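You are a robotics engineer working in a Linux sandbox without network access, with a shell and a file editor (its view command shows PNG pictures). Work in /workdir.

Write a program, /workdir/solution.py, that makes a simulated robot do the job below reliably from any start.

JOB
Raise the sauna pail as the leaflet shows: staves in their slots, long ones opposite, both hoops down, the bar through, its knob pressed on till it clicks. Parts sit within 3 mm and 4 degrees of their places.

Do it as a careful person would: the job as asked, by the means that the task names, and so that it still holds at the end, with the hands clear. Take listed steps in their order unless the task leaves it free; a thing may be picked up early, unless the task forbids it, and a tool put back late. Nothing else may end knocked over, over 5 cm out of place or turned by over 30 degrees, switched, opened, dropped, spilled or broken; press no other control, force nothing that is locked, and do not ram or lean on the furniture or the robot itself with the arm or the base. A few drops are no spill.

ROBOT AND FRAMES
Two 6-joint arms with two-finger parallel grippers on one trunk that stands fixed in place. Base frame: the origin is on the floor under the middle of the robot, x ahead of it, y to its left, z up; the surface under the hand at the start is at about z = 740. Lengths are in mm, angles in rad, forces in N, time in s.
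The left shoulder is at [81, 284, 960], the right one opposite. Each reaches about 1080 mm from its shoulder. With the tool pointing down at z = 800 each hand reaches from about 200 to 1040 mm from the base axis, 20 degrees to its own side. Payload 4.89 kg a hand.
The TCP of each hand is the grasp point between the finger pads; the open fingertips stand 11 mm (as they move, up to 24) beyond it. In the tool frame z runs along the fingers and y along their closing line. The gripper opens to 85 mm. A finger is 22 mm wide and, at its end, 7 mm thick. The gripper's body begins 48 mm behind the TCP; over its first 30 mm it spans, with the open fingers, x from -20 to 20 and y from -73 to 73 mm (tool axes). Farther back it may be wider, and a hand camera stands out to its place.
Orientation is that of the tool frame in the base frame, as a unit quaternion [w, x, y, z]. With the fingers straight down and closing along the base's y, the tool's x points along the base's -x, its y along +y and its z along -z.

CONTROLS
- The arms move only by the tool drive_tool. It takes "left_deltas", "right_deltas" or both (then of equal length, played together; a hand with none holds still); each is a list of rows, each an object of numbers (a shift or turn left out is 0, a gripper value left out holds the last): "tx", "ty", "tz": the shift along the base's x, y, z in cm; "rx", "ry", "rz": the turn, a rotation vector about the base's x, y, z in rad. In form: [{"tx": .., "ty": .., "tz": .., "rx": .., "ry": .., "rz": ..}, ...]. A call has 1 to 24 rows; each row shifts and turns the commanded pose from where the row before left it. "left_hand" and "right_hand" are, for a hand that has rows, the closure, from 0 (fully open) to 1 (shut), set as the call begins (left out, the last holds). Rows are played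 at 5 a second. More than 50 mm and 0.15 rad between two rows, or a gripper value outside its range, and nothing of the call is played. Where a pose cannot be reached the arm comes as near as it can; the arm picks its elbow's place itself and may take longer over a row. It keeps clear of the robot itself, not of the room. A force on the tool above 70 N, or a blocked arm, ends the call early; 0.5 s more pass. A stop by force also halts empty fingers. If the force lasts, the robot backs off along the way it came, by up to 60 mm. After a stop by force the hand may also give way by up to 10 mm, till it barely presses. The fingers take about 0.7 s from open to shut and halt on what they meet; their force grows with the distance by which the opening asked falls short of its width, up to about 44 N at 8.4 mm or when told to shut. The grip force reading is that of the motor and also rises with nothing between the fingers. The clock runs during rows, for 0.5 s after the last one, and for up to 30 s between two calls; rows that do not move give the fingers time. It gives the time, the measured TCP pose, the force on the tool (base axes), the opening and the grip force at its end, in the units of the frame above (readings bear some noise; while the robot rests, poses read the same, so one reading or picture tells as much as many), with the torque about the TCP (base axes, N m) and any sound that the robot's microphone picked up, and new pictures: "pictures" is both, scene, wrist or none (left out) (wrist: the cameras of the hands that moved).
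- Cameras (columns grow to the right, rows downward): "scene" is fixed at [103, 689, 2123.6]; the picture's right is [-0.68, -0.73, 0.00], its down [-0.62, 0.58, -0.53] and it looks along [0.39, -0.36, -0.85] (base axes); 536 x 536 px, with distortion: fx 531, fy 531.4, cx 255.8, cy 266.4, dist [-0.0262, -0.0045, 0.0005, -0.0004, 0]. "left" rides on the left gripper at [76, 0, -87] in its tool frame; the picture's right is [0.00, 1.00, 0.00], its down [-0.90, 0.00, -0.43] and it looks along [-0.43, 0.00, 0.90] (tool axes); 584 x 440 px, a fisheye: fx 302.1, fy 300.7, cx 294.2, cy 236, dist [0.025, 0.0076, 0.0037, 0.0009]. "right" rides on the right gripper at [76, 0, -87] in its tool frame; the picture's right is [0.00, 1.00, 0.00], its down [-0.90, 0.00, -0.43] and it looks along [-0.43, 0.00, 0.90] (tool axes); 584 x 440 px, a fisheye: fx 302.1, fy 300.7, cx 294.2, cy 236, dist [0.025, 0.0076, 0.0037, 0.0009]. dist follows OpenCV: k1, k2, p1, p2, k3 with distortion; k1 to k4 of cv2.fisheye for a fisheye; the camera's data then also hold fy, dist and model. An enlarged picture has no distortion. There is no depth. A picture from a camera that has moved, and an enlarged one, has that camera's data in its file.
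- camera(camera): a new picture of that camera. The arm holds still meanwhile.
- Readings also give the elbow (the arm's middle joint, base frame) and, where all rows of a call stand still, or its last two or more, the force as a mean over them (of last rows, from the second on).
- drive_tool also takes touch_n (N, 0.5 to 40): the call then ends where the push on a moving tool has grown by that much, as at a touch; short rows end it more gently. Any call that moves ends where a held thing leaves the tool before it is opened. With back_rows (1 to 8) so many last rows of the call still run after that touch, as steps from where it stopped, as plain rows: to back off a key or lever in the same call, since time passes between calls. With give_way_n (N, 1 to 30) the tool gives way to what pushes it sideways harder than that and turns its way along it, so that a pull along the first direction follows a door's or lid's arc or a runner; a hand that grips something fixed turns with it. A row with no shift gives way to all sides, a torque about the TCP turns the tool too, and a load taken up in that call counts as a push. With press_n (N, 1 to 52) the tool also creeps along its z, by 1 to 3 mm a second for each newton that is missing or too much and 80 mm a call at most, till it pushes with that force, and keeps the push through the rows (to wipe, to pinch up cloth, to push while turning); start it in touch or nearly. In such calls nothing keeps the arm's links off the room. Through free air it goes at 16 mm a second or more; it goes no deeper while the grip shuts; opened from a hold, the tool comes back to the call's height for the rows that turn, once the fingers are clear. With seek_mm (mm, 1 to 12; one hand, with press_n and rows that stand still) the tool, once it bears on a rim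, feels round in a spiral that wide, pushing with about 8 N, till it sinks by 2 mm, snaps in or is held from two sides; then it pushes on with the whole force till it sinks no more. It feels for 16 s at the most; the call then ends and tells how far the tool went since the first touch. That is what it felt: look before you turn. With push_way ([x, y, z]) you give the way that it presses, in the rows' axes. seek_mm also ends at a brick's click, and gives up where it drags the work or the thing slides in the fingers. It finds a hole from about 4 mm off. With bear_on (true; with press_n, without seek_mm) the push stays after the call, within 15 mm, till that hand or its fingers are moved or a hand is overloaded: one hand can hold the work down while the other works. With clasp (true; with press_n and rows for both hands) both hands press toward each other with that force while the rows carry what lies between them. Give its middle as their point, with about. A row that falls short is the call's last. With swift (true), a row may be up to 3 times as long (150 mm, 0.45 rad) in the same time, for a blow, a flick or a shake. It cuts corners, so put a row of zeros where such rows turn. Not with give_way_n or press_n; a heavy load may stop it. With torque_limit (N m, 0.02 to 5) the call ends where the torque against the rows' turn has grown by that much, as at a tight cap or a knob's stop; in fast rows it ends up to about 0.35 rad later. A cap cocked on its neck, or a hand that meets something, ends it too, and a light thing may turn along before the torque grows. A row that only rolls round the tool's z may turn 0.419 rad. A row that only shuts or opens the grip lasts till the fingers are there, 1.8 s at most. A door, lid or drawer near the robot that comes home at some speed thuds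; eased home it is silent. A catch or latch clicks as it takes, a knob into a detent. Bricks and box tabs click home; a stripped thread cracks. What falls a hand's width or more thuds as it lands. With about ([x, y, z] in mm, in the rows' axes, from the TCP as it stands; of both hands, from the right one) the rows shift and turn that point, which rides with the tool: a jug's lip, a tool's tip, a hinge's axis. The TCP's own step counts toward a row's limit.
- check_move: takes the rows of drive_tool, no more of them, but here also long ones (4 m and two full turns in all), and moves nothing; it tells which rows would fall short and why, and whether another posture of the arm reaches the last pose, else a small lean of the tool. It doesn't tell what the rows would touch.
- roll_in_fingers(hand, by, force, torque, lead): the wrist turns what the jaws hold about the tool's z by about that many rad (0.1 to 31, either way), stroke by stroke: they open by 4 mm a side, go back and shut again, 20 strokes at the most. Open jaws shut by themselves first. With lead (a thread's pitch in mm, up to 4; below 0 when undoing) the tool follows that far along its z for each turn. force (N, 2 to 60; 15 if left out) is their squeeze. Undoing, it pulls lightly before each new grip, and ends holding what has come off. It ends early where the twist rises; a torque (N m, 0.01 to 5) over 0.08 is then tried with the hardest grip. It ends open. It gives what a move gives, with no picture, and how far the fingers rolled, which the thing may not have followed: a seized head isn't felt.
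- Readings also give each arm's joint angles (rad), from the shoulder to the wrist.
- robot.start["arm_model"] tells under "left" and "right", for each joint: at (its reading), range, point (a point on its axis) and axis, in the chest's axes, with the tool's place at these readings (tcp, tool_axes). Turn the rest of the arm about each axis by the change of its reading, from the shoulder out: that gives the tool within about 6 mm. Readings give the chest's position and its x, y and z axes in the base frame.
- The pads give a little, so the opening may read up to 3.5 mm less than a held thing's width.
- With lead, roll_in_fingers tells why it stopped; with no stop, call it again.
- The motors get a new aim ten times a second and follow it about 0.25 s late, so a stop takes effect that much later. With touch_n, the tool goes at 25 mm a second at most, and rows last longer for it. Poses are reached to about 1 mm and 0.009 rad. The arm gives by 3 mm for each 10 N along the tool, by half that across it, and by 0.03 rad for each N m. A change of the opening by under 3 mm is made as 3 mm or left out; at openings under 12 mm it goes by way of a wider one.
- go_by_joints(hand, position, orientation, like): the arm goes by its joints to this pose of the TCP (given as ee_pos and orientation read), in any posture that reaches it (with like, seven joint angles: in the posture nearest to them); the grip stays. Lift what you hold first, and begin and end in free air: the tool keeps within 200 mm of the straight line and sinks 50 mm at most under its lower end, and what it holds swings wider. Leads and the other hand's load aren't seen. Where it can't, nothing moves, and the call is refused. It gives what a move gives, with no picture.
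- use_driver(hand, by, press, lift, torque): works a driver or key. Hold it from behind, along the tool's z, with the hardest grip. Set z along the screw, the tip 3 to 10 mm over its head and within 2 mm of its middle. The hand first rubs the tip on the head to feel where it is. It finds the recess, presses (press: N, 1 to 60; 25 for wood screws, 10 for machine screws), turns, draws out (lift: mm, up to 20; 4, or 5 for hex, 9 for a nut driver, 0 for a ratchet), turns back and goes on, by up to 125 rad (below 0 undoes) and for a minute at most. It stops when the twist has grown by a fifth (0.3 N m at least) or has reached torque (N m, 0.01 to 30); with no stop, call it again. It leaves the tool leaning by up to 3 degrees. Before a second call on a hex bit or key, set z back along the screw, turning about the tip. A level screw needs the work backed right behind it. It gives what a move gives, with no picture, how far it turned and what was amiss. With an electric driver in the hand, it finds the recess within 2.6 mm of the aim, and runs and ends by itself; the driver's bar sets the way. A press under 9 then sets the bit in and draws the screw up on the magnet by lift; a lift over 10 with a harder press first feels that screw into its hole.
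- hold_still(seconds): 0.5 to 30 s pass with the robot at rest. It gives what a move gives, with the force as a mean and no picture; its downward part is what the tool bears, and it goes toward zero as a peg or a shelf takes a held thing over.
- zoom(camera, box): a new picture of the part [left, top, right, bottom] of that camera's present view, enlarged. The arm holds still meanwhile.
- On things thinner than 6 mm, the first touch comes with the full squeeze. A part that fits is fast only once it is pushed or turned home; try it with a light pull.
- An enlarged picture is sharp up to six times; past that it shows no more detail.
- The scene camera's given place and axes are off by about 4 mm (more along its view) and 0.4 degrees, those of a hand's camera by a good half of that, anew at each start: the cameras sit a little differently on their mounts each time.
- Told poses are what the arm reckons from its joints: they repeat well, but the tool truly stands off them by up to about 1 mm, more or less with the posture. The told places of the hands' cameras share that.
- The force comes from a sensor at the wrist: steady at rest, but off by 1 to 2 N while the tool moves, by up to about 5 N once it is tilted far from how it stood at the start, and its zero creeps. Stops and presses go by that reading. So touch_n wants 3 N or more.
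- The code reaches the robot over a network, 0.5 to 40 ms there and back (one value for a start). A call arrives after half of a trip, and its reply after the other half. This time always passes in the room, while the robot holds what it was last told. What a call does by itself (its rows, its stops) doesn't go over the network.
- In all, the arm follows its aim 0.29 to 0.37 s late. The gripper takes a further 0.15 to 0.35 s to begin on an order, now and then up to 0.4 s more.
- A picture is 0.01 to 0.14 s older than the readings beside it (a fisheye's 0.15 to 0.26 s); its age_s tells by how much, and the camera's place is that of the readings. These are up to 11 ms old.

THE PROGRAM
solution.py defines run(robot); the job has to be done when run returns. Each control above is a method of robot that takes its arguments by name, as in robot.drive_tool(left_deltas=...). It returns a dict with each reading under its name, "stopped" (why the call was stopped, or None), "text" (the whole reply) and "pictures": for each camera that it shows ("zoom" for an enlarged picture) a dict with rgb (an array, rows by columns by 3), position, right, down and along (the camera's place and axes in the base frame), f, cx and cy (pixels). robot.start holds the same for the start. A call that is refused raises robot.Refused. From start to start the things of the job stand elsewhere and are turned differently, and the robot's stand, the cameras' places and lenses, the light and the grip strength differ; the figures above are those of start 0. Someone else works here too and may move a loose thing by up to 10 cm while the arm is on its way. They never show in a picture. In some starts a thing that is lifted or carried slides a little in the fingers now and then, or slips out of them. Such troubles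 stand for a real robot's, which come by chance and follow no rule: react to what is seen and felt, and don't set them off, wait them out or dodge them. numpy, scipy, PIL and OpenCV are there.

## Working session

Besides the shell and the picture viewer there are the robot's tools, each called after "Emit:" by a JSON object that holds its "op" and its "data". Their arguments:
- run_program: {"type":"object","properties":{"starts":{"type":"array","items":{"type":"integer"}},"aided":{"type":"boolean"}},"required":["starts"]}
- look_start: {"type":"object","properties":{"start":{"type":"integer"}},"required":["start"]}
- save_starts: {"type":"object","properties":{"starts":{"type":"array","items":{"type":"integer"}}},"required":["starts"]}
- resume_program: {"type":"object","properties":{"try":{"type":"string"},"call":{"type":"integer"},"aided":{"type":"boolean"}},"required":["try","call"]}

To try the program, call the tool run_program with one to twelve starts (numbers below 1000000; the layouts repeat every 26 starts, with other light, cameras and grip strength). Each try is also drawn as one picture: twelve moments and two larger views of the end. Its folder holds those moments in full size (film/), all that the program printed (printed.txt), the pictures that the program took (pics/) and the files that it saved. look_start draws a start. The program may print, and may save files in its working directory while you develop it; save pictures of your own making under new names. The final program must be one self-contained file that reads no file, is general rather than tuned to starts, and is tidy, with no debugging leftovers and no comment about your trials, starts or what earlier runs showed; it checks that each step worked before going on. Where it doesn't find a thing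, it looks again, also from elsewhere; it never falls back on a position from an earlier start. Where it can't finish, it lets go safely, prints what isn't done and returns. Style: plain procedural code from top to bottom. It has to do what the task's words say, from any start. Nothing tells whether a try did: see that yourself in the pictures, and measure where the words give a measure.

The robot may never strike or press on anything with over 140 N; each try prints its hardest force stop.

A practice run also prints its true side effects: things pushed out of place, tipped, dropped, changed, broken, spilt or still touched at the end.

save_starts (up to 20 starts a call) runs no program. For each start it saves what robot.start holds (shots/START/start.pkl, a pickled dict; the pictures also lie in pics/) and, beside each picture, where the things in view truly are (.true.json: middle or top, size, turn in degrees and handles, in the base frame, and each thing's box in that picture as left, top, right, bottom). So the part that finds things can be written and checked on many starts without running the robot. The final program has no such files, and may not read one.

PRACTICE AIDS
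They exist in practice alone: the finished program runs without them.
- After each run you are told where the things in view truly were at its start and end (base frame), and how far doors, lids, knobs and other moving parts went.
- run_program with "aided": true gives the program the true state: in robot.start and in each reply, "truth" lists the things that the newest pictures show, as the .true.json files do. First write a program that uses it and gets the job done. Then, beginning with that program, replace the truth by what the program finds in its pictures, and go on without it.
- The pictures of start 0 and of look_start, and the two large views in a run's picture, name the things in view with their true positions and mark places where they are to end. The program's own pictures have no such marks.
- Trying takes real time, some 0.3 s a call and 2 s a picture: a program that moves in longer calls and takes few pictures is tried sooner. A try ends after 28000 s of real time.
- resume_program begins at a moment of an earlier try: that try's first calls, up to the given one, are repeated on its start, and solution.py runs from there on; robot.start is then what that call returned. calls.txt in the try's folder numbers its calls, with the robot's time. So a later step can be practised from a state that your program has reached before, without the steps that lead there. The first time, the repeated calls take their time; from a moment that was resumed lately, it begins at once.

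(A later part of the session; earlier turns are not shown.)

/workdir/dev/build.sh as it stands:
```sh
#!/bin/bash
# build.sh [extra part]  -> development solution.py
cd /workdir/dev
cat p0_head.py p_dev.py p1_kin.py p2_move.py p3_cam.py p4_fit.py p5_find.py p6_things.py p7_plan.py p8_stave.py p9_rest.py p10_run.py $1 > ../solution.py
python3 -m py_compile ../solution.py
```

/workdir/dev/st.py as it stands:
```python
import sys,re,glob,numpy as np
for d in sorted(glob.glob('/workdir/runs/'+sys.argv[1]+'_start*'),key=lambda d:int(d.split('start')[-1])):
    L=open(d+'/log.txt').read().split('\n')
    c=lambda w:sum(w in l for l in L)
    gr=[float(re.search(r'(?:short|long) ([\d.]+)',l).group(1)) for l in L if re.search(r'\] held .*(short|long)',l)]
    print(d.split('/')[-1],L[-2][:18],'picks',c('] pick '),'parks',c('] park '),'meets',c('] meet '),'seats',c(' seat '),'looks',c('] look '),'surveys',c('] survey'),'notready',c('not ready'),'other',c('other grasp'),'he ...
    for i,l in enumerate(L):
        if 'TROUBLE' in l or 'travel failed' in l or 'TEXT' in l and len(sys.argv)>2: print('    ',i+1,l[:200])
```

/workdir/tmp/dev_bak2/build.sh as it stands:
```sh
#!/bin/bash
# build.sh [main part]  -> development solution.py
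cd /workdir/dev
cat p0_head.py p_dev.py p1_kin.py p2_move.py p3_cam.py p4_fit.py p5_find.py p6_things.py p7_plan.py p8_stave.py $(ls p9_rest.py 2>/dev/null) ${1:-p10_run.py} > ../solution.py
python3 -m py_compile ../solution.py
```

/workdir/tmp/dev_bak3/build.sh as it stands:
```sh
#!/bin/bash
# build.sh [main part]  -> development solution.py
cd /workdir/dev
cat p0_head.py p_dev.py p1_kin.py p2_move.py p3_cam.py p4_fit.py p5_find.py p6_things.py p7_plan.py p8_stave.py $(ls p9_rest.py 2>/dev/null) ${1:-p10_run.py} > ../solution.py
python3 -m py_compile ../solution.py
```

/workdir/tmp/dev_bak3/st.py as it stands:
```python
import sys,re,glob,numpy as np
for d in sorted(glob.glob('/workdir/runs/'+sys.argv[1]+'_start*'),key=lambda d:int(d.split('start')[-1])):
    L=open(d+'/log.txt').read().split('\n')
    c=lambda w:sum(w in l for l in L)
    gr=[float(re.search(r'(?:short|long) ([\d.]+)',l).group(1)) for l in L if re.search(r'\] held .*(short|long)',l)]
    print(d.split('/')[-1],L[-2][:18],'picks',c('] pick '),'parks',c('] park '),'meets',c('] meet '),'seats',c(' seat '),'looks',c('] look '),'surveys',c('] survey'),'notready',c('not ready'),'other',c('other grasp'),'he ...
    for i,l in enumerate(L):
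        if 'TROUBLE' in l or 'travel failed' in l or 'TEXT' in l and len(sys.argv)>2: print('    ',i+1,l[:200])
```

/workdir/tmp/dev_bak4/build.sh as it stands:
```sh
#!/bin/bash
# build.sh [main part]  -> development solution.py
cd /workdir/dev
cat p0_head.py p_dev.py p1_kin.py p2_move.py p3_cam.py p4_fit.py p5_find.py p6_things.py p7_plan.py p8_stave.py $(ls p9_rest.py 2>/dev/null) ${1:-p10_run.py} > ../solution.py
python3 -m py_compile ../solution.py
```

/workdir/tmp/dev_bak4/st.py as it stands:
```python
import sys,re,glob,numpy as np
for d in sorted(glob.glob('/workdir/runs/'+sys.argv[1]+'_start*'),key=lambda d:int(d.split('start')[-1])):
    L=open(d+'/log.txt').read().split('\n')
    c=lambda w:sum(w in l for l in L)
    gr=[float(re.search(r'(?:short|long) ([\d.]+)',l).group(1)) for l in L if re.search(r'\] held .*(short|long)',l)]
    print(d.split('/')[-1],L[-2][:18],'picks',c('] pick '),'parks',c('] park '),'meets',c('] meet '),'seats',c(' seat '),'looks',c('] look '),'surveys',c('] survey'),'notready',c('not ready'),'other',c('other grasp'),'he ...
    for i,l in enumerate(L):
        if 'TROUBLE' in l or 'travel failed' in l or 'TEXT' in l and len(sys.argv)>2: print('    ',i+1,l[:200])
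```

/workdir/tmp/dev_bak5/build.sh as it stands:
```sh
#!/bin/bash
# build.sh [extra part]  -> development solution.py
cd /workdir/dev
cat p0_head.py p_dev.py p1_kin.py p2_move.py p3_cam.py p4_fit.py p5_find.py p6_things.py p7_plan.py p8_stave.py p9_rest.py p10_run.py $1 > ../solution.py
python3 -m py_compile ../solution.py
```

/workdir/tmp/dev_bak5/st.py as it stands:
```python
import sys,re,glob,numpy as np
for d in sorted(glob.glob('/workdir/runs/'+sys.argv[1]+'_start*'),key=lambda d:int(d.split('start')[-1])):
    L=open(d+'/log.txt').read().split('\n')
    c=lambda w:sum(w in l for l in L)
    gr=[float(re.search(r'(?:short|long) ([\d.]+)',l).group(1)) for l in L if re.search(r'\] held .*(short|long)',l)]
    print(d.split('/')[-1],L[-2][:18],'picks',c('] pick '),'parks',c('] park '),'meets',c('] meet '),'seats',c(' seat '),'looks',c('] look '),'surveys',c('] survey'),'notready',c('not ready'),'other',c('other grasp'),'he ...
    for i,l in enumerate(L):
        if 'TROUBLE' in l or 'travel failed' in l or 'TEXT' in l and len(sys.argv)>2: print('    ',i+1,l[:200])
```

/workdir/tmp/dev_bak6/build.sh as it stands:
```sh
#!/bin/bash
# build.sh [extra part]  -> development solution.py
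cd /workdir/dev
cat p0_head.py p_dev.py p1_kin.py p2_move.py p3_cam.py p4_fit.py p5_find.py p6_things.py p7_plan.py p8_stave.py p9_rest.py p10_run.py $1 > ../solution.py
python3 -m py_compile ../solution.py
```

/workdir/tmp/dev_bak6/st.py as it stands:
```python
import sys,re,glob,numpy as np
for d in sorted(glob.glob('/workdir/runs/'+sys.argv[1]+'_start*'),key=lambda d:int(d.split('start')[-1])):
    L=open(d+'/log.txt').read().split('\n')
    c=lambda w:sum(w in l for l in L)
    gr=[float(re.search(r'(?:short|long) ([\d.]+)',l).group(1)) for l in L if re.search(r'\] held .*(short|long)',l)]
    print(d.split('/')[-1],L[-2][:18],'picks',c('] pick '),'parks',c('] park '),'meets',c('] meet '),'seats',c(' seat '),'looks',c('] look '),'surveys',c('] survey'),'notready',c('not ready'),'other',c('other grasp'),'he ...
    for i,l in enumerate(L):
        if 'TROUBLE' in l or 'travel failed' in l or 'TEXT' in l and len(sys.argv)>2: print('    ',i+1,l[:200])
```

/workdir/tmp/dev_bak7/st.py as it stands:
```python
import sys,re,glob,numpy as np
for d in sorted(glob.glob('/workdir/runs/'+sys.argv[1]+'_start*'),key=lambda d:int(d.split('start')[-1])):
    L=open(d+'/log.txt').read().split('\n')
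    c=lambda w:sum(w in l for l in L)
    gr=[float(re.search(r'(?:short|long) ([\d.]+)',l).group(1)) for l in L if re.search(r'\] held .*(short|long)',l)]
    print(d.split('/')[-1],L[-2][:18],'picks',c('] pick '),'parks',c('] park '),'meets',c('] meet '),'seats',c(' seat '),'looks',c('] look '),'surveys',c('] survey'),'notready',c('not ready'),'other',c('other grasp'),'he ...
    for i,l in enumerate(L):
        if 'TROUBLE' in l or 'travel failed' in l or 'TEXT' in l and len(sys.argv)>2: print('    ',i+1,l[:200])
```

```bash
cd /workdir; dev/build.sh; for s in 65 68 70; do echo "== $s"; grep -n -B7 "sits otherwise" runs/025_start$s/log.txt | cut -c1-230 | grep -v TEXT | tail -22; done
```

```text
== 65
134-[ 541.4| 807|  84] meet left [770.15 279.65 913.89] [-0.37 -0.64 -0.67] [ 0.33  0.74 -0.59] grasp [ 0.  0. -3.] [0. 0. 1.] 14.0
135-[ 545.0| 812|  85] held left right views 107 short 0.84 [ 1.07 -1.73 -0.29] [-0.21 -0.35  4.01] w 33.6 [0.87 0.72 0.6  0.52]
136-[ 550.0| 817|  85]    taken 14.1 [-0.7 -1.  -0.4] [ 0.5 -1.1  1.3]
137-[ 552.5| 819|  85] meet right [690.15 279.65 973.89] [ 0.25  0.96 -0.07] [-0.25 -0.96  0.07] grasp [ -1.5   0.  104. ] [ 0.  0. -1.] 11.0
138-[ 564.9| 836|  86] held right left views 109 short 0.84 [ 0.64  0.33 -0.81] [-0.38 -0.29 -0.27] w 14.1 [0.99 0.63 0.61 0.59]
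139-[ 569.6| 840|  86]    taken 10.2 [3.4 0.5 1.4] [-1.9 -1.7 -1.4]
140-[ 585.5| 858|  88] held left left views 111 short 0.7 [ 0.18 -7.93 -1.4 ] [-6.31  0.26 -0.01] w 10.2 [1.06 0.5  0.53 0.43]
141:[ 585.5| 858|  88] TROUBLE the stave sits otherwise in the hand than it has to
--
211-[ 881.4|1186| 104] pick right short [ 701.72 -469.7   746.56] 0.5 (np.float64(48.0), array([0., 0.]), np.float64(5.0)) 55.0
212-[ 886.9|1190| 104]    check view 164 0.95 [ 0.1   0.12 -0.08]
213-[ 892.9|1195| 104]    shut 34.6 [ 0.   0.  -0.3]
214-[ 895.4|1197| 104] meet right [ 770.15 -180.35  913.89] [ 0.07  0.72 -0.69] [ 0.47 -0.64 -0.61] grasp [ -1.5   -1.69 105.  ] [ 0.    0.14 -0.99] 11.0
215-[ 899.1|1203| 105] held right left views 165 short 0.67 [-1.35  1.29  1.04] [ 0.31  3.21 -0.93] w 32.3 [0.7  0.51 0.39 0.42]
216-[ 904.0|1207| 105]    taken 10.9 [ 1.5  2.7 -0.9] [-0.7 -3.7  1.7]
217-[ 912.2|1217| 105] held left left views 167 short 0.81 [ 0.22 -1.34  0.38] [ 1.86 -0.19 -0.01] w 10.2 [1.   0.59 0.49 0.5 ]
218:[ 912.2|1217| 105] TROUBLE the stave sits otherwise in the hand than it has to
== 68
174-[ 757.7|1050| 106] pick left short [683.89 398.57 747.78] 0.6 (np.float64(48.0), array([0., 0.]), np.float64(5.0)) 55.0
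175-[ 762.9|1054| 106]    check view 147 0.91 [ 0.61 -0.36 -0.01]
176-[ 768.5|1058| 106]    shut 33.1 [0.9 0.3 0.7]
177-[ 771.2|1060| 106] meet left [720.12 230.62 914.33] [-0.13 -0.89 -0.44] [ 0.06  0.43 -0.9 ] grasp [ -1.5    1.69 105.  ] [ 0.   -0.14 -0.99] 11.0
178-[ 781.2|1073| 106] held left right views 148 short 0.87 [ 0.57 -0.94 -1.21] [ 0.39 -0.23 -1.67] w 33.1 [0.9  0.5  0.53 0.46]
179-[ 786.4|1079| 106]    taken 10.4 [-1.6 -0.4  1.6] [1.2 2.3 0.7]
180-[ 796.9|1092| 107] held right right views 150 short 0.74 [ 0.77 -3.61 -3.64] [-4.33 -0.3  -0.02] w 10.4 [1.12 0.41 0.54 0.5 ]
181:[ 796.9|1092| 107] TROUBLE the stave sits otherwise in the hand than it has to
== 70
38-[ 105.2| 387|  57] pick right long [ 660.46 -419.45  746.92] 4.0 (np.float64(58.0), array([ 0., -6.]), np.float64(1.5)) 55.0
39-[ 112.0| 391|  57]    check view 40 0.72 [-0.41 -0.52  0.13]
40-[ 117.3| 395|  57]    shut 32.6 [0.8 0.5 1. ]
41-[ 119.8| 397|  57] meet right [719.4  230.26 913.37] [ 0.48  0.49 -0.73] [ 0.08 -0.86 -0.5 ] grasp [ -1.5   -0.81 174.53] [ 0.    0.07 -1.  ] 11.0
42-[ 124.7| 404|  57] held right left views 41 long 0.61 [ 0.69 -0.76 -0.86] [-0.15 -0.47  3.08] w 32.6 [0.64 0.51 0.47 0.47]
43-[ 129.6| 408|  57]    taken 10.2 [ 1.9  0.2 -2. ] [-1.7 -2.2 -5. ]
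44-[ 137.6| 419|  57] held left left views 43 long 0.78 [ 1.57  4.98 -0.41] [ 4.58 -0.4   0.01] w 10.2 [0.91 0.53 0.49 0.54]
45:[ 137.6| 419|  57] TROUBLE the stave sits otherwise in the hand than it has to
--
102-[ 378.4| 672|  81] pick left short [609.75 135.24 747.48] 0.5 (np.float64(48.0), array([0., 0.]), np.float64(5.0)) 55.0
103-[ 384.7| 677|  81]    check view 86 0.93 [-0.26 -0.25 -0.33]
104-[ 390.6| 681|  81]    shut 33.9 [-0.4 -0.1  0.2]
105-[ 393.0| 683|  81] meet left [ 719.4  -229.74  913.37] [ 0.03 -0.69 -0.73] [ 0.36  0.68 -0.64] grasp [ -1.5    1.69 105.  ] [ 0.   -0.14 -0.99] 11.0
106-[ 401.3| 692|  81] held left right views 87 short 0.82 [-0.38 -1.29 -0.74] [-0.05  0.15  0.96] w 33.9 [0.85 0.5  0.51 0.47]
107-[ 406.2| 696|  81]    taken 10.2 [-0.8 -2.7 -5.5] [ 1.1 -0.7 -0.6]
108-[ 411.7| 703|  82] held right right views 89 short 0.69 [-0.16 -5.29 -2.62] [-4.24  0.28  0.02] w 10.2 [1.03 0.4  0.41 0.42]
109:[ 411.7| 703|  82] TROUBLE the stave sits otherwise in the hand than it has to
```

```bash
cd /workdir; for s in 66 68 69 70 72; do echo "== $s"; grep -n -B5 "didn't stay" runs/025_start$s/log.txt | cut -c1-250 | grep -v "look\|===\|stands" ; done
```

```text
== 66
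199-[ 785.5|1093|  96] pick left short [915.52 279.03 747.48] 0.8 (np.float64(48.0), array([0., 0.]), np.float64(5.0)) 55.0
200-[ 790.1|1097|  96]    check view 160 0.92 [ 0.24 -0.13 -0.14]
201-[ 795.5|1101|  96]    shut 0.0 [ 0.3  0.1 -0.2]
202:[ 795.5|1101|  96] TROUBLE the part didn't stay in the fingers
== 68
88-[ 349.3| 631|  75] pick right short [855.71 -33.69 746.89] 1.0 (np.float64(58.0), array([0., 0.]), np.float64(5.0)) 55.0
89-[ 357.0| 636|  75]    check view 77 0.89 [ 0.32 -0.38 -0.06]
90-[ 362.7| 639|  75]    shut 34.5 [-0.1  0.   1. ]
91-[ 365.3| 642|  75]    TEXT ['stopped in row 3 (right hand): the held thing left the tool; the commanded pose is now the measured one'] {}
92:[ 365.3| 642|  75] TROUBLE the part didn't stay in the fingers
== 69
236-[ 981.1|1342| 119] pick left short [692.47 362.33 746.54] 0.9 (np.float64(28.0), array([0., 0.]), np.float64(5.0)) 55.0
237-[ 985.5|1346| 119]    check view 192 0.92 [-0.08 -0.45 -0.12]
238-[ 991.0|1349| 119]    shut 0.0 [-1.1  1.5  1.4]
239:[ 991.0|1349| 119] TROUBLE the part didn't stay in the fingers
== 70
81-[ 283.1| 578|  68] pick right short [857.52  24.88 755.01] 0.9 (np.float64(48.0), array([-12.,   0.]), np.float64(5.0)) 55.0
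82-[ 290.5| 583|  68]    check view 70 0.9 [ 0.12 -0.09 -0.15]
83-[ 296.4| 587|  68]    shut 33.9 [-0.3  0.5 -0.2]
84-[ 298.7| 589|  68]    TEXT ['stopped in row 3 (right hand): the held thing left the tool; the commanded pose is now the measured one'] {}
85:[ 298.7| 589|  68] TROUBLE the part didn't stay in the fingers
--
177-[ 706.4|1007|  97] pick left short [942.12 326.54 746.66] 0.8 (np.float64(48.0), array([0., 0.]), np.float64(5.0)) 55.0
178-[ 711.1|1011|  97]    check view 142 0.93 [-0.5   0.12 -0.28]
179-[ 716.2|1014|  97]    shut 33.3 [0.2 0.  0. ]
180-[ 717.6|1015|  97]    TEXT ['stopped in row 3 (left hand): the held thing left the tool; the commanded pose is now the measured one'] {}
181:[ 718.9|1016|  97] TROUBLE the part didn't stay in the fingers
== 72
201-[ 828.7|1150| 107] pick right short [ 955.11 -490.9   747.24] 0.8 (np.float64(48.0), array([0., 0.]), np.float64(5.0)) 55.0
202-[ 834.8|1155| 107]    check view 158 0.91 [ 0.61 -0.09 -0.01]
203-[ 840.6|1159| 107]    shut 33.6 [ 0.3 -0.1 -0.1]
204-[ 843.0|1162| 107]    TEXT ['stopped in row 3 (right hand): the held thing left the tool; the commanded pose is now the measured one'] {}
205:[ 843.0|1162| 107] TROUBLE the part didn't stay in the fingers
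--
267-[1135.9|1502| 127] pick right short [ 953.49 -493.03  747.11] 0.8 (np.float64(48.0), array([0., 0.]), np.float64(5.0)) 55.0
268-[1142.1|1507| 127]    check view 232 0.89 [ 0.31  0.21 -0.07]
269-[1147.5|1510| 127]    shut 33.3 [0.3 0.3 0.4]
270-[1149.8|1513| 128]    TEXT ['stopped in row 3 (right hand): the held thing left the tool; the commanded pose is now the measured one'] {}
271:[1149.8|1513| 128] TROUBLE the part didn't stay in the fingers
```

```bash
cd /workdir; mkdir -p tmp/dev_bak9; cp dev/p*.py tmp/dev_bak9/; dev/build.sh
```

```text
(no output)
```

Emit:
{"op": "run_program", "data": {"starts": [74,75,76,77,78,79,80,81,82,83,84,85]}}

```text
start 74: the program ran to its end; ended at 1721 s after 1105 calls; force stops 0; side effects: none; picture: runs/026_start74/film.png
truly, at the start (base frame, mm): long stave middle [604.0, -521.0, 758.0], turned 93.0 degrees; short stave middle [625.0, -549.0, 748.0], turned -87.0 degrees; short stave middle [956.0, -412.0, 747.0], turned -17.0 degrees; short stave middle [852.0, -216.0, 747.0], turned -132.0 degrees; short stave middle [764.0, -615.0, 747.0], turned 142.0 degrees; short stave middle [484.0, -486.0, 747.0], turned 64.0 degrees; short stave middle [812.0, -18.0, 758.0], turned -55.0 degrees; short stave middle [480.0, -198.0, 747.0], turned 69.0 degrees; long stave middle [854.0, 293.0, 747.0], turned 36.0 degrees; short stave middle [670.0, 336.0, 747.0], turned 177.0 degrees; short stave middle [715.0, 69.0, 770.0], turned 97.0 degrees; short stave middle [877.0, -97.0, 747.0], turned -21.0 degrees; short stave middle [732.0, 395.0, 747.0], turned -140.0 degrees; short stave middle [820.0, 19.0, 747.0], turned 125.0 degrees; short stave middle [872.0, 145.0, 747.0], turned -24.0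 degrees; short stave middle [712.0, -236.0, 747.0], turned -91.0 degrees
truly, at the end (base frame, mm): long stave middle [710.0, -185.0, 846.0], turned -90.0 degrees; short stave middle [651.0, -159.0, 810.0], turned -135.0 degrees; short stave middle [633.0, -132.0, 810.0], turned -158.0 degrees; short stave middle [770.0, -41.0, 810.0], turned 45.0 degrees; short stave middle [678.0, -23.0, 810.0], turned 112.0 degrees; short stave middle [794.0, -100.0, 810.0], turned 0.0 degrees; short stave middle [651.0, -41.0, 810.0], turned 134.0 degrees; short stave middle [788.0, -133.0, 810.0], turned -23.0 degrees; long stave middle [710.0, -16.0, 845.0], turned 90.0 degrees; short stave middle [678.0, -178.0, 810.0], turned -112.0 degrees; short stave middle [769.0, -160.0, 810.0], turned -46.0 degrees; short stave middle [743.0, -23.0, 811.0], turned 67.0 degrees; short stave middle [633.0, -68.0, 810.0], turned 157.0 degrees; short stave middle [742.0, -178.0, 810.0], turned -68.0 degrees; short stave middle [626.0, -100.0, 810.0], turned 179.0 degrees; short stave middle [788.0, -68.0, 810.0], turned 23.0 degrees
The pail is raised.

start 75: the program ran to its end; ended at 1463 s after 937 calls; force stops 0; side effects: none; picture: runs/026_start75/film.png
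truly, at the start (base frame, mm): long stave middle [934.0, -349.0, 753.0], turned 114.0 degrees; short stave middle [980.0, -481.0, 748.0], turned -42.0 degrees; short stave middle [621.0, -492.0, 747.0], turned -103.0 degrees; short stave middle [612.0, -219.0, 747.0], turned 95.0 degrees; short stave middle [789.0, -603.0, 747.0], turned -56.0 degrees; short stave middle [908.0, -465.0, 762.0], turned 0.0 degrees; short stave middle [642.0, -636.0, 747.0], turned -151.0 degrees; short stave middle [761.0, -237.0, 751.0], turned 82.0 degrees; long stave middle [945.0, 380.0, 751.0], turned -69.0 degrees; short stave middle [894.0, -98.0, 747.0], turned -180.0 degrees; short stave middle [1080.0, 258.0, 758.0], turned 79.0 degrees; short stave middle [827.0, 408.0, 747.0], turned 17.0 degrees; short stave middle [1048.0, 294.0, 747.0], turned 71.0 degrees; short stave middle [625.0, 352.0, 747.0], turned 21.0 degrees; short stave middle [850.0, 13.0, 747.0], turned -112.0 degrees; short stave middle [938.0, 153.0, 747.0], turned -23.0 degrees
truly, at the end (base frame, mm): long stave middle [760.0, -184.0, 845.0], turned -90.0 degrees; short stave middle [728.0, -23.0, 810.0], turned 112.0 degrees; short stave middle [701.0, -41.0, 810.0], turned 134.0 degrees; short stave middle [820.0, -41.0, 810.0], turned 46.0 degrees; short stave middle [838.0, -69.0, 810.0], turned 23.0 degrees; short stave middle [844.0, -101.0, 810.0], turned 0.0 degrees; short stave middle [728.0, -178.0, 811.0], turned -112.0 degrees; short stave middle [701.0, -160.0, 810.0], turned -134.0 degrees; long stave middle [760.0, -17.0, 846.0], turned 90.0 degrees; short stave middle [792.0, -178.0, 810.0], turned -68.0 degrees; short stave middle [683.0, -133.0, 810.0], turned -157.0 degrees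; short stave middle [820.0, -160.0, 810.0], turned -45.0 degrees; short stave middle [676.0, -101.0, 810.0], turned 180.0 degrees; short stave middle [838.0, -133.0, 810.0], turned -23.0 degrees; short stave middle [793.0, -23.0, 810.0], turned 68.0 degrees; short stave middle [683.0, -68.0, 810.0], turned 157.0 degrees
The pail is raised.

start 76: the program ran to its end; ended at 2440 s after 1727 calls; force stops 0; side effects: none; picture: runs/026_start76/film.png
truly, at the start (base frame, mm): long stave middle [791.0, -214.0, 757.0], turned 0.0 degrees; short stave middle [664.0, -463.0, 747.0], turned 86.0 degrees; short stave middle [924.0, -119.0, 747.0], turned -23.0 degrees; short stave middle [803.0, -578.0, 747.0], turned -64.0 degrees; short stave middle [588.0, -566.0, 747.0], turned -96.0 degrees; short stave middle [993.0, -496.0, 747.0], turned -29.0 degrees; short stave middle [697.0, -573.0, 747.0], turned 26.0 degrees; short stave middle [553.0, -260.0, 747.0], turned -47.0 degrees; long stave middle [976.0, 353.0, 747.0], turned 96.0 degrees; short stave middle [685.0, 86.0, 747.0], turned -160.0 degrees; short stave middle [912.0, -57.0, 747.0], turned -22.0 degrees; short stave middle [894.0, -5.0, 747.0], turned 70.0 degrees; short stave middle [717.0, 115.0, 747.0], turned 17.0 degrees; short stave middle [968.0, 231.0, 747.0], turned 54.0 degrees; short stave middle [596.0, 134.0, 747.0], turned -19.0 degrees; short stave middle [931.0, 94.0, 747.0], turned 14.0 degrees
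truly, at the end (base frame, mm): long stave middle [760.0, -16.0, 845.0], turned 89.0 degrees; short stave middle [844.0, -100.0, 810.0], turned 0.0 degrees; short stave middle [838.0, -68.0, 810.0], turned 23.0 degrees; short stave middle [683.0, -132.0, 810.0], turned -158.0 degrees; short stave middle [728.0, -22.0, 810.0], turned 113.0 degrees; short stave middle [729.0, -178.0, 810.0], turned -112.0 degrees; short stave middle [683.0, -68.0, 810.0], turned 158.0 degrees; short stave middle [820.0, -159.0, 810.0], turned -45.0 degrees; long stave middle [761.0, -184.0, 845.0], turned -90.0 degrees; short stave middle [701.0, -160.0, 810.0], turned -135.0 degrees; short stave middle [819.0, -41.0, 810.0], turned 46.0 degrees; short stave middle [792.0, -23.0, 810.0], turned 67.0 degrees; short stave middle [801.0, -2.0, 801.0], turned 41.0 degrees; short stave middle [701.0, -41.0, 810.0], turned 135.0 degrees; short stave middle [838.0, -132.0, 810.0], turned -22.0 degrees; short stave middle [793.0, -178.0, 810.0], turned -67.0 degrees
Stopped, as no short stave was found that can be taken. Not done: 1 staves, wide hoop, narrow hoop, bar, knob, whole pail.

start 77: the program ran to its end; ended at 1681 s after 1065 calls; force stops 0; side effects: none; picture: runs/026_start77/film.png
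truly, at the start (base frame, mm): long stave middle [695.0, -646.0, 747.0], turned 119.0 degrees; short stave middle [903.0, -397.0, 801.0], turned 40.0 degrees; short stave middle [910.0, -79.0, 759.0], turned -93.0 degrees; short stave middle [905.0, -635.0, 747.0], turned -113.0 degrees; short stave middle [855.0, -270.0, 747.0], turned -104.0 degrees; short stave middle [693.0, -566.0, 747.0], turned -95.0 degrees; short stave middle [1027.0, -500.0, 747.0], turned 63.0 degrees; short stave middle [850.0, -241.0, 758.0], turned 76.0 degrees; long stave middle [702.0, 293.0, 747.0], turned -131.0 degrees; short stave middle [757.0, 339.0, 753.0], turned 29.0 degrees; short stave middle [954.0, 191.0, 747.0], turned 36.0 degrees; short stave middle [909.0, -24.0, 747.0], turned 8.0 degrees; short stave middle [961.0, 125.0, 747.0], turned 72.0 degrees; short stave middle [935.0, 321.0, 747.0], turned 62.0 degrees; short stave middle [682.0, 414.0, 747.0], turned 24.0 degrees; short stave middle [904.0, -183.0, 747.0], turned 12.0 degrees
truly, at the end (base frame, mm): long stave middle [759.0, -66.0, 845.0], turned 91.0 degrees; short stave middle [700.0, -91.0, 810.0], turned 135.0 degrees; short stave middle [792.0, -73.0, 810.0], turned 68.0 degrees; short stave middle [728.0, -228.0, 810.0], turned -113.0 degrees; short stave middle [682.0, -119.0, 810.0], turned 157.0 degrees; short stave middle [727.0, -73.0, 810.0], turned 113.0 degrees; short stave middle [683.0, -183.0, 810.0], turned -157.0 degrees; short stave middle [837.0, -118.0, 810.0], turned 23.0 degrees; long stave middle [761.0, -234.0, 845.0], turned -90.0 degrees; short stave middle [820.0, -209.0, 810.0], turned -44.0 degrees; short stave middle [844.0, -150.0, 810.0], turned 1.0 degrees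; short stave middle [676.0, -151.0, 810.0], turned -180.0 degrees; short stave middle [701.0, -210.0, 810.0], turned -135.0 degrees; short stave middle [838.0, -182.0, 810.0], turned -22.0 degrees; short stave middle [792.0, -228.0, 810.0], turned -67.0 degrees; short stave middle [819.0, -91.0, 810.0], turned 45.0 degrees
The pail is raised.

start 78: the program ran to its end; ended at 1622 s after 1058 calls; force stops 0; side effects: none; picture: runs/026_start78/film.png
truly, at the start (base frame, mm): long stave middle [666.0, -106.0, 767.0], turned 95.0 degrees; short stave middle [739.0, -305.0, 747.0], turned 9.0 degrees; short stave middle [793.0, -315.0, 769.0], turned -155.0 degrees; short stave middle [921.0, 165.0, 747.0], turned 151.0 degrees; short stave middle [661.0, -398.0, 747.0], turned -125.0 degrees; short stave middle [831.0, 104.0, 771.0], turned -12.0 degrees; short stave middle [636.0, -27.0, 747.0], turned -96.0 degrees; short stave middle [929.0, -325.0, 747.0], turned 110.0 degrees; long stave middle [897.0, 234.0, 747.0], turned 19.0 degrees; short stave middle [944.0, 627.0, 747.0], turned -36.0 degrees; short stave middle [995.0, 343.0, 747.0], turned 173.0 degrees; short stave middle [954.0, 480.0, 747.0], turned -56.0 degrees; short stave middle [703.0, 475.0, 747.0], turned 15.0 degrees; short stave middle [903.0, 615.0, 747.0], turned -134.0 degrees; short stave middle [666.0, 539.0, 747.0], turned -108.0 degrees; short stave middle [895.0, 33.0, 747.0], turned -43.0 degrees
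truly, at the end (base frame, mm): long stave middle [761.0, 183.0, 845.0], turned 90.0 degrees; short stave middle [683.0, 131.0, 810.0], turned 156.0 degrees; short stave middle [839.0, 130.0, 810.0], turned 23.0 degrees; short stave middle [820.0, 39.0, 810.0], turned -45.0 degrees; short stave middle [821.0, 158.0, 810.0], turned 45.0 degrees; short stave middle [838.0, 66.0, 810.0], turned -24.0 degrees; short stave middle [728.0, 22.0, 810.0], turned -113.0 degrees; short stave middle [793.0, 21.0, 810.0], turned -68.0 degrees; long stave middle [760.0, 15.0, 846.0], turned -90.0 degrees; short stave middle [677.0, 99.0, 810.0], turned 179.0 degrees; short stave middle [701.0, 40.0, 810.0], turned -135.0 degrees; short stave middle [702.0, 158.0, 810.0], turned 134.0 degrees; short stave middle [845.0, 98.0, 810.0], turned 0.0 degrees; short stave middle [683.0, 67.0, 810.0], turned -157.0 degrees; short stave middle [729.0, 176.0, 810.0], turned 112.0 degrees; short stave middle [794.0, 176.0, 810.0], turned 67.0 degrees
The pail is raised.

start 79: the program ran to its end; ended at 1807 s after 1129 calls; force stops 0; side effects: none; picture: runs/026_start79/film.png
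truly, at the start (base frame, mm): long stave middle [760.0, -291.0, 764.0], turned 90.0 degrees; short stave middle [823.0, -396.0, 769.0], turned -9.0 degrees; short stave middle [786.0, -640.0, 747.0], turned -117.0 degrees; short stave middle [868.0, -186.0, 747.0], turned 26.0 degrees; short stave middle [729.0, -266.0, 764.0], turned -73.0 degrees; short stave middle [528.0, -271.0, 747.0], turned 96.0 degrees; short stave middle [901.0, -503.0, 747.0], turned 13.0 degrees; short stave middle [873.0, -341.0, 747.0], turned 10.0 degrees; long stave middle [811.0, 415.0, 747.0], turned -36.0 degrees; short stave middle [911.0, 150.0, 747.0], turned -47.0 degrees; short stave middle [722.0, -18.0, 752.0], turned 91.0 degrees; short stave middle [878.0, -5.0, 747.0], turned 168.0 degrees; short stave middle [1022.0, 188.0, 747.0], turned -21.0 degrees; short stave middle [557.0, 359.0, 747.0], turned -139.0 degrees; short stave middle [671.0, 25.0, 747.0], turned 0.0 degrees; short stave middle [732.0, 332.0, 747.0], turned 134.0 degrees
truly, at the end (base frame, mm): long stave middle [710.0, -234.0, 846.0], turned -90.0 degrees; short stave middle [769.0, -91.0, 810.0], turned 44.0 degrees; short stave middle [651.0, -91.0, 810.0], turned 135.0 degrees; short stave middle [742.0, -73.0, 810.0], turned 68.0 degrees; short stave middle [788.0, -119.0, 810.0], turned 22.0 degrees; short stave middle [633.0, -183.0, 810.0], turned -158.0 degrees; short stave middle [633.0, -118.0, 810.0], turned 158.0 degrees; short stave middle [678.0, -228.0, 810.0], turned -113.0 degrees; long stave middle [710.0, -67.0, 845.0], turned 90.0 degrees; short stave middle [678.0, -73.0, 810.0], turned 112.0 degrees; short stave middle [742.0, -228.0, 810.0], turned -68.0 degrees;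 short stave middle [651.0, -210.0, 810.0], turned -135.0 degrees; short stave middle [626.0, -150.0, 810.0], turned 180.0 degrees; short stave middle [794.0, -151.0, 810.0], turned 0.0 degrees; short stave middle [787.0, -183.0, 810.0], turned -22.0 degrees; short stave middle [769.0, -210.0, 810.0], turned -45.0 degrees
The pail is raised.

start 80: the program ran to its end; ended at 1380 s after 926 calls; force stops 0; side effects: none; picture: runs/026_start80/film.png
truly, at the start (base frame, mm): long stave middle [610.0, -458.0, 751.0], turned 161.0 degrees; short stave middle [664.0, -464.0, 747.0], turned -77.0 degrees; short stave middle [816.0, -430.0, 769.0], turned 92.0 degrees; short stave middle [524.0, -426.0, 748.0], turned 155.0 degrees; short stave middle [882.0, -491.0, 747.0], turned -72.0 degrees; short stave middle [912.0, -329.0, 747.0], turned -84.0 degrees; short stave middle [547.0, -531.0, 747.0], turned -104.0 degrees; short stave middle [894.0, -140.0, 747.0], turned 163.0 degrees; long stave middle [900.0, 247.0, 747.0], turned 34.0 degrees; short stave middle [759.0, 466.0, 747.0], turned -10.0 degrees; short stave middle [903.0, 47.0, 747.0], turned -81.0 degrees; short stave middle [812.0, 92.0, 747.0], turned -89.0 degrees; short stave middle [649.0, 416.0, 747.0], turned 83.0 degrees; short stave middle [755.0, 273.0, 808.0], turned 180.0 degrees; short stave middle [960.0, 386.0, 747.0], turned -67.0 degrees; short stave middle [830.0, 18.0, 758.0], turned -154.0 degrees
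truly, at the end (base frame, mm): long stave middle [710.0, -135.0, 845.0], turned -90.0 degrees; short stave middle [770.0, 9.0, 810.0], turned 45.0 degrees; short stave middle [632.0, -82.0, 810.0], turned -156.0 degrees; short stave middle [633.0, -18.0, 810.0], turned 157.0 degrees; short stave middle [651.0, -110.0, 810.0], turned -135.0 degrees; short stave middle [794.0, -51.0, 810.0], turned -1.0 degrees; short stave middle [678.0, -128.0, 810.0], turned -112.0 degrees; short stave middle [743.0, 27.0, 810.0], turned 68.0 degrees; long stave middle [711.0, 33.0, 845.0], turned 90.0 degrees; short stave middle [788.0, -83.0, 810.0], turned -23.0 degrees; short stave middle [742.0, -128.0, 810.0], turned -68.0 degrees; short stave middle [769.0, -110.0, 810.0], turned -45.0 degrees; short stave middle [788.0, -18.0, 810.0], turned 21.0 degrees; short stave middle [626.0, -50.0, 810.0], turned 179.0 degrees; short stave middle [651.0, 9.0, 810.0], turned 135.0 degrees; short stave middle [678.0, 27.0, 810.0], turned 112.0 degrees
The pail is raised.

start 81: the program ran to its end; ended at 1417 s after 952 calls; force stops 0; side effects: none; picture: runs/026_start81/film.png
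truly, at the start (base frame, mm): long stave middle [604.0, -371.0, 747.0], turned 105.0 degrees; short stave middle [880.0, -161.0, 747.0], turned -166.0 degrees; short stave middle [570.0, -336.0, 747.0], turned 131.0 degrees; short stave middle [653.0, -134.0, 762.0], turned -136.0 degrees; short stave middle [829.0, -30.0, 756.0], turned 142.0 degrees; short stave middle [849.0, 39.0, 747.0], turned 11.0 degrees; short stave middle [912.0, -376.0, 747.0], turned 106.0 degrees; short stave middle [710.0, -350.0, 747.0], turned -169.0 degrees; long stave middle [616.0, 184.0, 747.0], turned 54.0 degrees; short stave middle [935.0, 496.0, 747.0], turned -125.0 degrees; short stave middle [864.0, 115.0, 747.0], turned 47.0 degrees; short stave middle [719.0, 553.0, 747.0], turned 135.0 degrees; short stave middle [969.0, 292.0, 747.0], turned -97.0 degrees; short stave middle [604.0, 425.0, 747.0], turned 70.0 degrees; short stave middle [956.0, 390.0, 747.0], turned -108.0 degrees; short stave middle [890.0, 348.0, 755.0], turned 111.0 degrees
truly, at the end (base frame, mm): long stave middle [710.0, 133.0, 845.0], turned 90.0 degrees; short stave middle [678.0, -28.0, 810.0], turned -112.0 degrees; short stave middle [632.0, 81.0, 810.0], turned 157.0 degrees; short stave middle [742.0, 126.0, 810.0], turned 68.0 degrees; short stave middle [678.0, 126.0, 811.0], turned 112.0 degrees; short stave middle [769.0, 109.0, 810.0], turned 45.0 degrees; short stave middle [787.0, 82.0, 810.0], turned 23.0 degrees; short stave middle [626.0, 49.0, 810.0], turned -179.0 degrees; long stave middle [711.0, -35.0, 845.0], turned -90.0 degrees; short stave middle [794.0, 50.0, 810.0], turned 0.0 degrees; short stave middle [743.0, -28.0, 810.0], turned -67.0 degrees; short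 stave middle [770.0, -10.0, 810.0], turned -45.0 degrees; short stave middle [651.0, -10.0, 810.0], turned -134.0 degrees; short stave middle [633.0, 17.0, 810.0], turned -157.0 degrees; short stave middle [650.0, 108.0, 810.0], turned 134.0 degrees; short stave middle [788.0, 17.0, 810.0], turned -23.0 degrees
The pail is raised.

start 82: the program ran to its end; ended at 1661 s after 1040 calls; force stops 0; side effects: none; picture: runs/026_start82/film.png
truly, at the start (base frame, mm): long stave middle [865.0, -209.0, 747.0], turned -139.0 degrees; short stave middle [643.0, -386.0, 747.0], turned 177.0 degrees; short stave middle [843.0, -452.0, 747.0], turned -111.0 degrees; short stave middle [813.0, -85.0, 761.0], turned -101.0 degrees; short stave middle [902.0, -404.0, 747.0], turned -156.0 degrees; short stave middle [928.0, -217.0, 747.0], turned -137.0 degrees; short stave middle [671.0, -257.0, 757.0], turned -32.0 degrees; short stave middle [776.0, -85.0, 747.0], turned -87.0 degrees; long stave middle [623.0, 204.0, 755.0], turned -125.0 degrees; short stave middle [853.0, 126.0, 747.0], turned 5.0 degrees; short stave middle [785.0, -58.0, 761.0], turned 98.0 degrees; short stave middle [933.0, 349.0, 747.0], turned -29.0 degrees; short stave middle [580.0, 204.0, 748.0], turned -116.0 degrees; short stave middle [816.0, 306.0, 769.0], turned 68.0 degrees; short stave middle [815.0, 231.0, 769.0], turned 0.0 degrees; short stave middle [478.0, 109.0, 747.0], turned 33.0 degrees
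truly, at the end (base frame, mm): long stave middle [711.0, -34.0, 845.0], turned -90.0 degrees; short stave middle [788.0, 18.0, 810.0], turned -23.0 degrees; short stave middle [794.0, 50.0, 810.0], turned 0.0 degrees; short stave middle [742.0, -28.0, 810.0], turned -68.0 degrees; short stave middle [633.0, 82.0, 810.0], turned 157.0 degrees; short stave middle [651.0, -10.0, 810.0], turned -135.0 degrees; short stave middle [788.0, 82.0, 810.0], turned 22.0 degrees; short stave middle [626.0, 49.0, 810.0], turned 180.0 degrees; long stave middle [710.0, 133.0, 845.0], turned 90.0 degrees; short stave middle [743.0, 127.0, 810.0], turned 68.0 degrees; short stave middle [770.0, -9.0, 810.0], turned -46.0 degrees; short stave middle [678.0, -28.0, 810.0], turned -113.0 degrees; short stave middle [633.0, 17.0, 810.0], turned -158.0 degrees; short stave middle [651.0, 109.0, 810.0], turned 135.0 degrees; short stave middle [678.0, 127.0, 810.0], turned 113.0 degrees; short stave middle [770.0, 109.0, 810.0], turned 45.0 degrees
The pail is raised.

start 83: the program ran to its end; ended at 1495 s after 972 calls; force stops 0; side effects: none; picture: runs/026_start83/film.png
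truly, at the start (base frame, mm): long stave middle [645.0, -419.0, 747.0], turned -112.0 degrees; short stave middle [990.0, -375.0, 747.0], turned -67.0 degrees; short stave middle [847.0, -247.0, 765.0], turned 0.0 degrees; short stave middle [855.0, -500.0, 747.0], turned 40.0 degrees; short stave middle [912.0, -340.0, 747.0], turned 137.0 degrees; short stave middle [503.0, -451.0, 747.0], turned -7.0 degrees; short stave middle [706.0, -402.0, 747.0], turned -157.0 degrees; short stave middle [795.0, -124.0, 747.0], turned -102.0 degrees; long stave middle [777.0, 370.0, 768.0], turned 40.0 degrees; short stave middle [976.0, 303.0, 747.0], turned 11.0 degrees; short stave middle [715.0, 530.0, 747.0], turned 166.0 degrees; short stave middle [897.0, 265.0, 747.0], turned 130.0 degrees; short stave middle [822.0, 207.0, 769.0], turned -11.0 degrees; short stave middle [847.0, 319.0, 765.0], turned 0.0 degrees; short stave middle [850.0, 15.0, 755.0], turned -143.0 degrees; short stave middle [863.0, 45.0, 747.0], turned -130.0 degrees
truly, at the end (base frame, mm): long stave middle [710.0, 82.0, 846.0], turned 90.0 degrees; short stave middle [651.0, 59.0, 810.0], turned 135.0 degrees; short stave middle [794.0, 0.0, 810.0], turned 0.0 degrees; short stave middle [678.0, -78.0, 810.0], turned -112.0 degrees; short stave middle [633.0, 32.0, 810.0], turned 157.0 degrees; short stave middle [651.0, -59.0, 810.0], turned -134.0 degrees; short stave middle [632.0, -32.0, 810.0], turned -158.0 degrees; short stave middle [743.0, 77.0, 810.0], turned 67.0 degrees; long stave middle [710.0, -84.0, 845.0], turned -90.0 degrees; short stave middle [626.0, 0.0, 810.0], turned 179.0 degrees; short stave middle [769.0, -60.0, 810.0], turned -45.0 degrees; short stave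 middle [678.0, 77.0, 810.0], turned 112.0 degrees; short stave middle [742.0, -78.0, 811.0], turned -68.0 degrees; short stave middle [788.0, 32.0, 810.0], turned 23.0 degrees; short stave middle [788.0, -33.0, 810.0], turned -23.0 degrees; short stave middle [770.0, 59.0, 810.0], turned 45.0 degrees
The pail is raised.

start 84: the program ran to its end; ended at 1607 s after 1034 calls; force stops 0; side effects: none; picture: runs/026_start84/film.png
truly, at the start (base frame, mm): long stave middle [847.0, -273.0, 761.0], turned -143.0 degrees; short stave middle [925.0, -385.0, 761.0], turned 113.0 degrees; short stave middle [771.0, -254.0, 769.0], turned 171.0 degrees; short stave middle [711.0, -658.0, 747.0], turned -142.0 degrees; short stave middle [891.0, -406.0, 747.0], turned 134.0 degrees; short stave middle [553.0, -590.0, 747.0], turned 136.0 degrees; short stave middle [585.0, -219.0, 747.0], turned -169.0 degrees; short stave middle [954.0, -501.0, 747.0], turned -5.0 degrees; long stave middle [916.0, 157.0, 747.0], turned 14.0 degrees; short stave middle [867.0, 82.0, 756.0], turned -8.0 degrees; short stave middle [670.0, 15.0, 747.0], turned -56.0 degrees; short stave middle [846.0, -266.0, 747.0], turned 37.0 degrees; short stave middle [572.0, 280.0, 747.0], turned 125.0 degrees; short stave middle [694.0, 268.0, 747.0], turned -27.0 degrees; short stave middle [839.0, -38.0, 747.0], turned -87.0 degrees; short stave middle [878.0, 199.0, 747.0], turned 169.0 degrees
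truly, at the end (base frame, mm): long stave middle [711.0, -235.0, 845.0], turned -89.0 degrees; short stave middle [651.0, -210.0, 810.0], turned -134.0 degrees; short stave middle [742.0, -73.0, 810.0], turned 68.0 degrees; short stave middle [787.0, -118.0, 810.0], turned 23.0 degrees; short stave middle [633.0, -183.0, 810.0], turned -157.0 degrees; short stave middle [679.0, -228.0, 810.0], turned -111.0 degrees; short stave middle [743.0, -228.0, 810.0], turned -67.0 degrees; short stave middle [633.0, -119.0, 810.0], turned 158.0 degrees; long stave middle [710.0, -67.0, 845.0], turned 90.0 degrees; short stave middle [626.0, -151.0, 810.0], turned 179.0 degrees; short stave middle [769.0, -91.0, 810.0], turned 46.0 degrees; short stave middle [788.0, -182.0, 810.0], turned -22.0 degrees; short stave middle [794.0, -150.0, 810.0], turned 0.0 degrees; short stave middle [678.0, -73.0, 810.0], turned 113.0 degrees; short stave middle [770.0, -210.0, 810.0], turned -45.0 degrees; short stave middle [651.0, -92.0, 810.0], turned 135.0 degrees
The pail is raised.

start 85: the program ran to its end; ended at 1496 s after 1011 calls; force stops 0; side effects: none; picture: runs/026_start85/film.png
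truly, at the start (base frame, mm): long stave middle [867.0, -62.0, 776.0], turned 114.0 degrees; short stave middle [566.0, -323.0, 747.0], turned 172.0 degrees; short stave middle [854.0, -81.0, 765.0], turned -66.0 degrees; short stave middle [770.0, -76.0, 747.0], turned 22.0 degrees; short stave middle [690.0, -319.0, 747.0], turned 37.0 degrees; short stave middle [879.0, -64.0, 747.0], turned -7.0 degrees; short stave middle [756.0, -474.0, 747.0], turned 170.0 degrees; short stave middle [649.0, -495.0, 747.0], turned 103.0 degrees; long stave middle [798.0, 272.0, 769.0], turned 66.0 degrees; short stave middle [786.0, 548.0, 747.0], turned 22.0 degrees; short stave middle [652.0, 462.0, 747.0], turned -17.0 degrees; short stave middle [864.0, 83.0, 747.0], turned 48.0 degrees; short stave middle [770.0, 179.0, 750.0], turned 170.0 degrees; short stave middle [819.0, 427.0, 769.0], turned 89.0 degrees; short stave middle [884.0, 203.0, 747.0], turned -168.0 degrees; short stave middle [832.0, 174.0, 757.0], turned 158.0 degrees
truly, at the end (base frame, mm): long stave middle [710.0, 133.0, 845.0], turned 90.0 degrees; short stave middle [788.0, 17.0, 810.0], turned -22.0 degrees; short stave middle [742.0, 126.0, 810.0], turned 68.0 degrees; short stave middle [770.0, 108.0, 810.0], turned 45.0 degrees; short stave middle [633.0, 81.0, 810.0], turned 157.0 degrees; short stave middle [626.0, 49.0, 810.0], turned 180.0 degrees; short stave middle [633.0, 16.0, 810.0], turned -158.0 degrees; short stave middle [651.0, -11.0, 810.0], turned -135.0 degrees; long stave middle [711.0, -35.0, 845.0], turned -90.0 degrees; short stave middle [678.0, 126.0, 810.0], turned 113.0 degrees; short stave middle [769.0, -11.0, 810.0], turned -45.0 degrees; short stave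 middle [742.0, -29.0, 810.0], turned -67.0 degrees; short stave middle [678.0, -29.0, 810.0], turned -112.0 degrees; short stave middle [794.0, 49.0, 810.0], turned 0.0 degrees; short stave middle [788.0, 81.0, 810.0], turned 23.0 degrees; short stave middle [651.0, 108.0, 810.0], turned 135.0 degrees
The pail is raised.
```

```bash
cd /workdir; python3 dev/st.py 026 | cut -c1-220
```

```text
026_start74 [1720.7|2513| 214] picks 28 parks 3 meets 16 seats 16 looks 31 surveys 2 notready 0 other 0 heldgrade min/med 0.69 0.775
     42 [ 119.3| 429|  64] TROUBLE the part didn't stay in the fingers
     217 [ 926.8|1418| 131] TROUBLE the part didn't stay in the fingers
     250 [1077.4|1595| 142] TROUBLE the part didn't stay in the fingers
     257 [1111.9|1631| 147] TROUBLE the part didn't stay in the fingers
     264 [1152.8|1673| 153] TROUBLE the fingers met something on their way down
026_start75 [1462.7|2214| 141] picks 22 parks 2 meets 17 seats 16 looks 18 surveys 1 notready 0 other 0 heldgrade min/med 0.66 0.77
026_start76 [2439.8|3588| 725] picks 17 parks 0 meets 17 seats 15 looks 23 surveys 19 notready 0 other 0 heldgrade min/med 0.7 0.79
     42 [ 135.4| 470|  62] travel failed {'right': array([ 770.55, -330.28,  914.37]), 'left': array([ 687.31, -287.77,  946.37])} {'right': array([-0.11,  0.58,  1.43,  2.05,  1.44,  0.06]), 'left': array([ 
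     43 [ 135.4| 470|  62] TROUBLE the arms found no way
     171 [ 673.3|1116|  96] TROUBLE the part didn't stay in the fingers
     237 [ 972.3|1474| 118] TROUBLE the part slipped out of the left hand
     280 [1205.3|1830| 198] TROUBLE no short stave was found that can be taken
     294 [1356.0|2072| 268] TROUBLE no short stave was found that can be taken
     301 [1449.7|2218| 301] TROUBLE no short stave was found that can be taken
     322 [1674.8|2544| 401] TROUBLE no short stave was found that can be taken
     329 [1736.2|2626| 431] TROUBLE no short stave was found that can be taken
     336 [1826.3|2747| 464] TROUBLE no short stave was found that can be taken
     349 [1946.7|2912| 526] TROUBLE no short stave was found that can be taken
     356 [2040.2|3043| 559] TROUBLE no short stave was found that can be taken
     363 [2101.8|3131| 592] TROUBLE no short stave was found that can be taken
     376 [2253.0|3347| 657] TROUBLE no short stave was found that can be taken
     383 [2315.0|3435| 690] TROUBLE no short stave was found that can be taken
     390 [2406.5|3568| 725] TROUBLE no short stave was found that can be taken
026_start77 [1681.0|2483| 188] picks 24 parks 3 meets 17 seats 20 looks 19 surveys 2 notready 0 other 0 heldgrade min/med 0.71 0.78
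     377 [1513.8|2272| 180] TROUBLE the part didn't stay in the fingers
026_start78 [1622.1|2561| 145] picks 22 parks 1 meets 17 seats 17 looks 19 surveys 1 notready 0 other 0 heldgrade min/med 0.74 0.82
     154 [ 631.0|1067|  94] TROUBLE the part didn't stay in the fingers
026_start79 [1807.0|2635| 221] picks 26 parks 3 meets 17 seats 18 looks 30 surveys 2 notready 0 other 0 heldgrade min/med 0.64 0.76
     49 [ 174.7| 519|  70] TROUBLE the stave wasn't felt where it was seen
     73 [ 305.4| 680|  83] TROUBLE a stave didn't go into its slot
     80 [ 365.3| 742|  91] TROUBLE the fingers met something on their way down
     134 [ 637.6|1113| 151] TROUBLE the part didn't stay in the fingers
026_start80 [1380.2|2111| 137] picks 21 parks 1 meets 17 seats 16 looks 17 surveys 1 notready 0 other 0 heldgrade min/med 0.66 0.8
026_start81 [1416.8|2213| 136] picks 21 parks 1 meets 16 seats 16 looks 17 surveys 1 notready 0 other 0 heldgrade min/med 0.73 0.815
026_start82 [1660.8|2433| 196] picks 24 parks 2 meets 16 seats 16 looks 23 surveys 2 notready 0 other 0 heldgrade min/med 0.62 0.78
     90 [ 346.0| 752|  84] TROUBLE the part didn't stay in the fingers
     98 [ 393.2| 806|  95] TROUBLE the part didn't stay in the fingers
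026_start83 [1495.0|2191| 151] picks 22 parks 1 meets 16 seats 16 looks 22 surveys 1 notready 0 other 0 heldgrade min/med 0.72 0.8200000000000001
     111 [ 436.6| 817|  91] TROUBLE the stave wasn't felt where it was seen
     188 [ 790.9|1236| 115] TROUBLE the part didn't stay in the fingers
026_start84 [1606.6|2352| 170] picks 25 parks 2 meets 17 seats 16 looks 25 surveys 1 notready 0 other 0 heldgrade min/med 0.7 0.8
     48 [ 153.1| 485|  67] TROUBLE the part didn't stay in the fingers
     72 [ 268.2| 633|  83] TROUBLE the fingers met something on their way down
     76 [ 298.8| 669|  90] TROUBLE the stave wasn't felt where it was seen
     126 [ 501.8| 911| 107] TROUBLE the part didn't stay in the fingers
026_start85 [1495.9|2378| 177] picks 23 parks 3 meets 17 seats 16 looks 19 surveys 2 notready 0 other 1 heldgrade min/med 0.65 0.82
```

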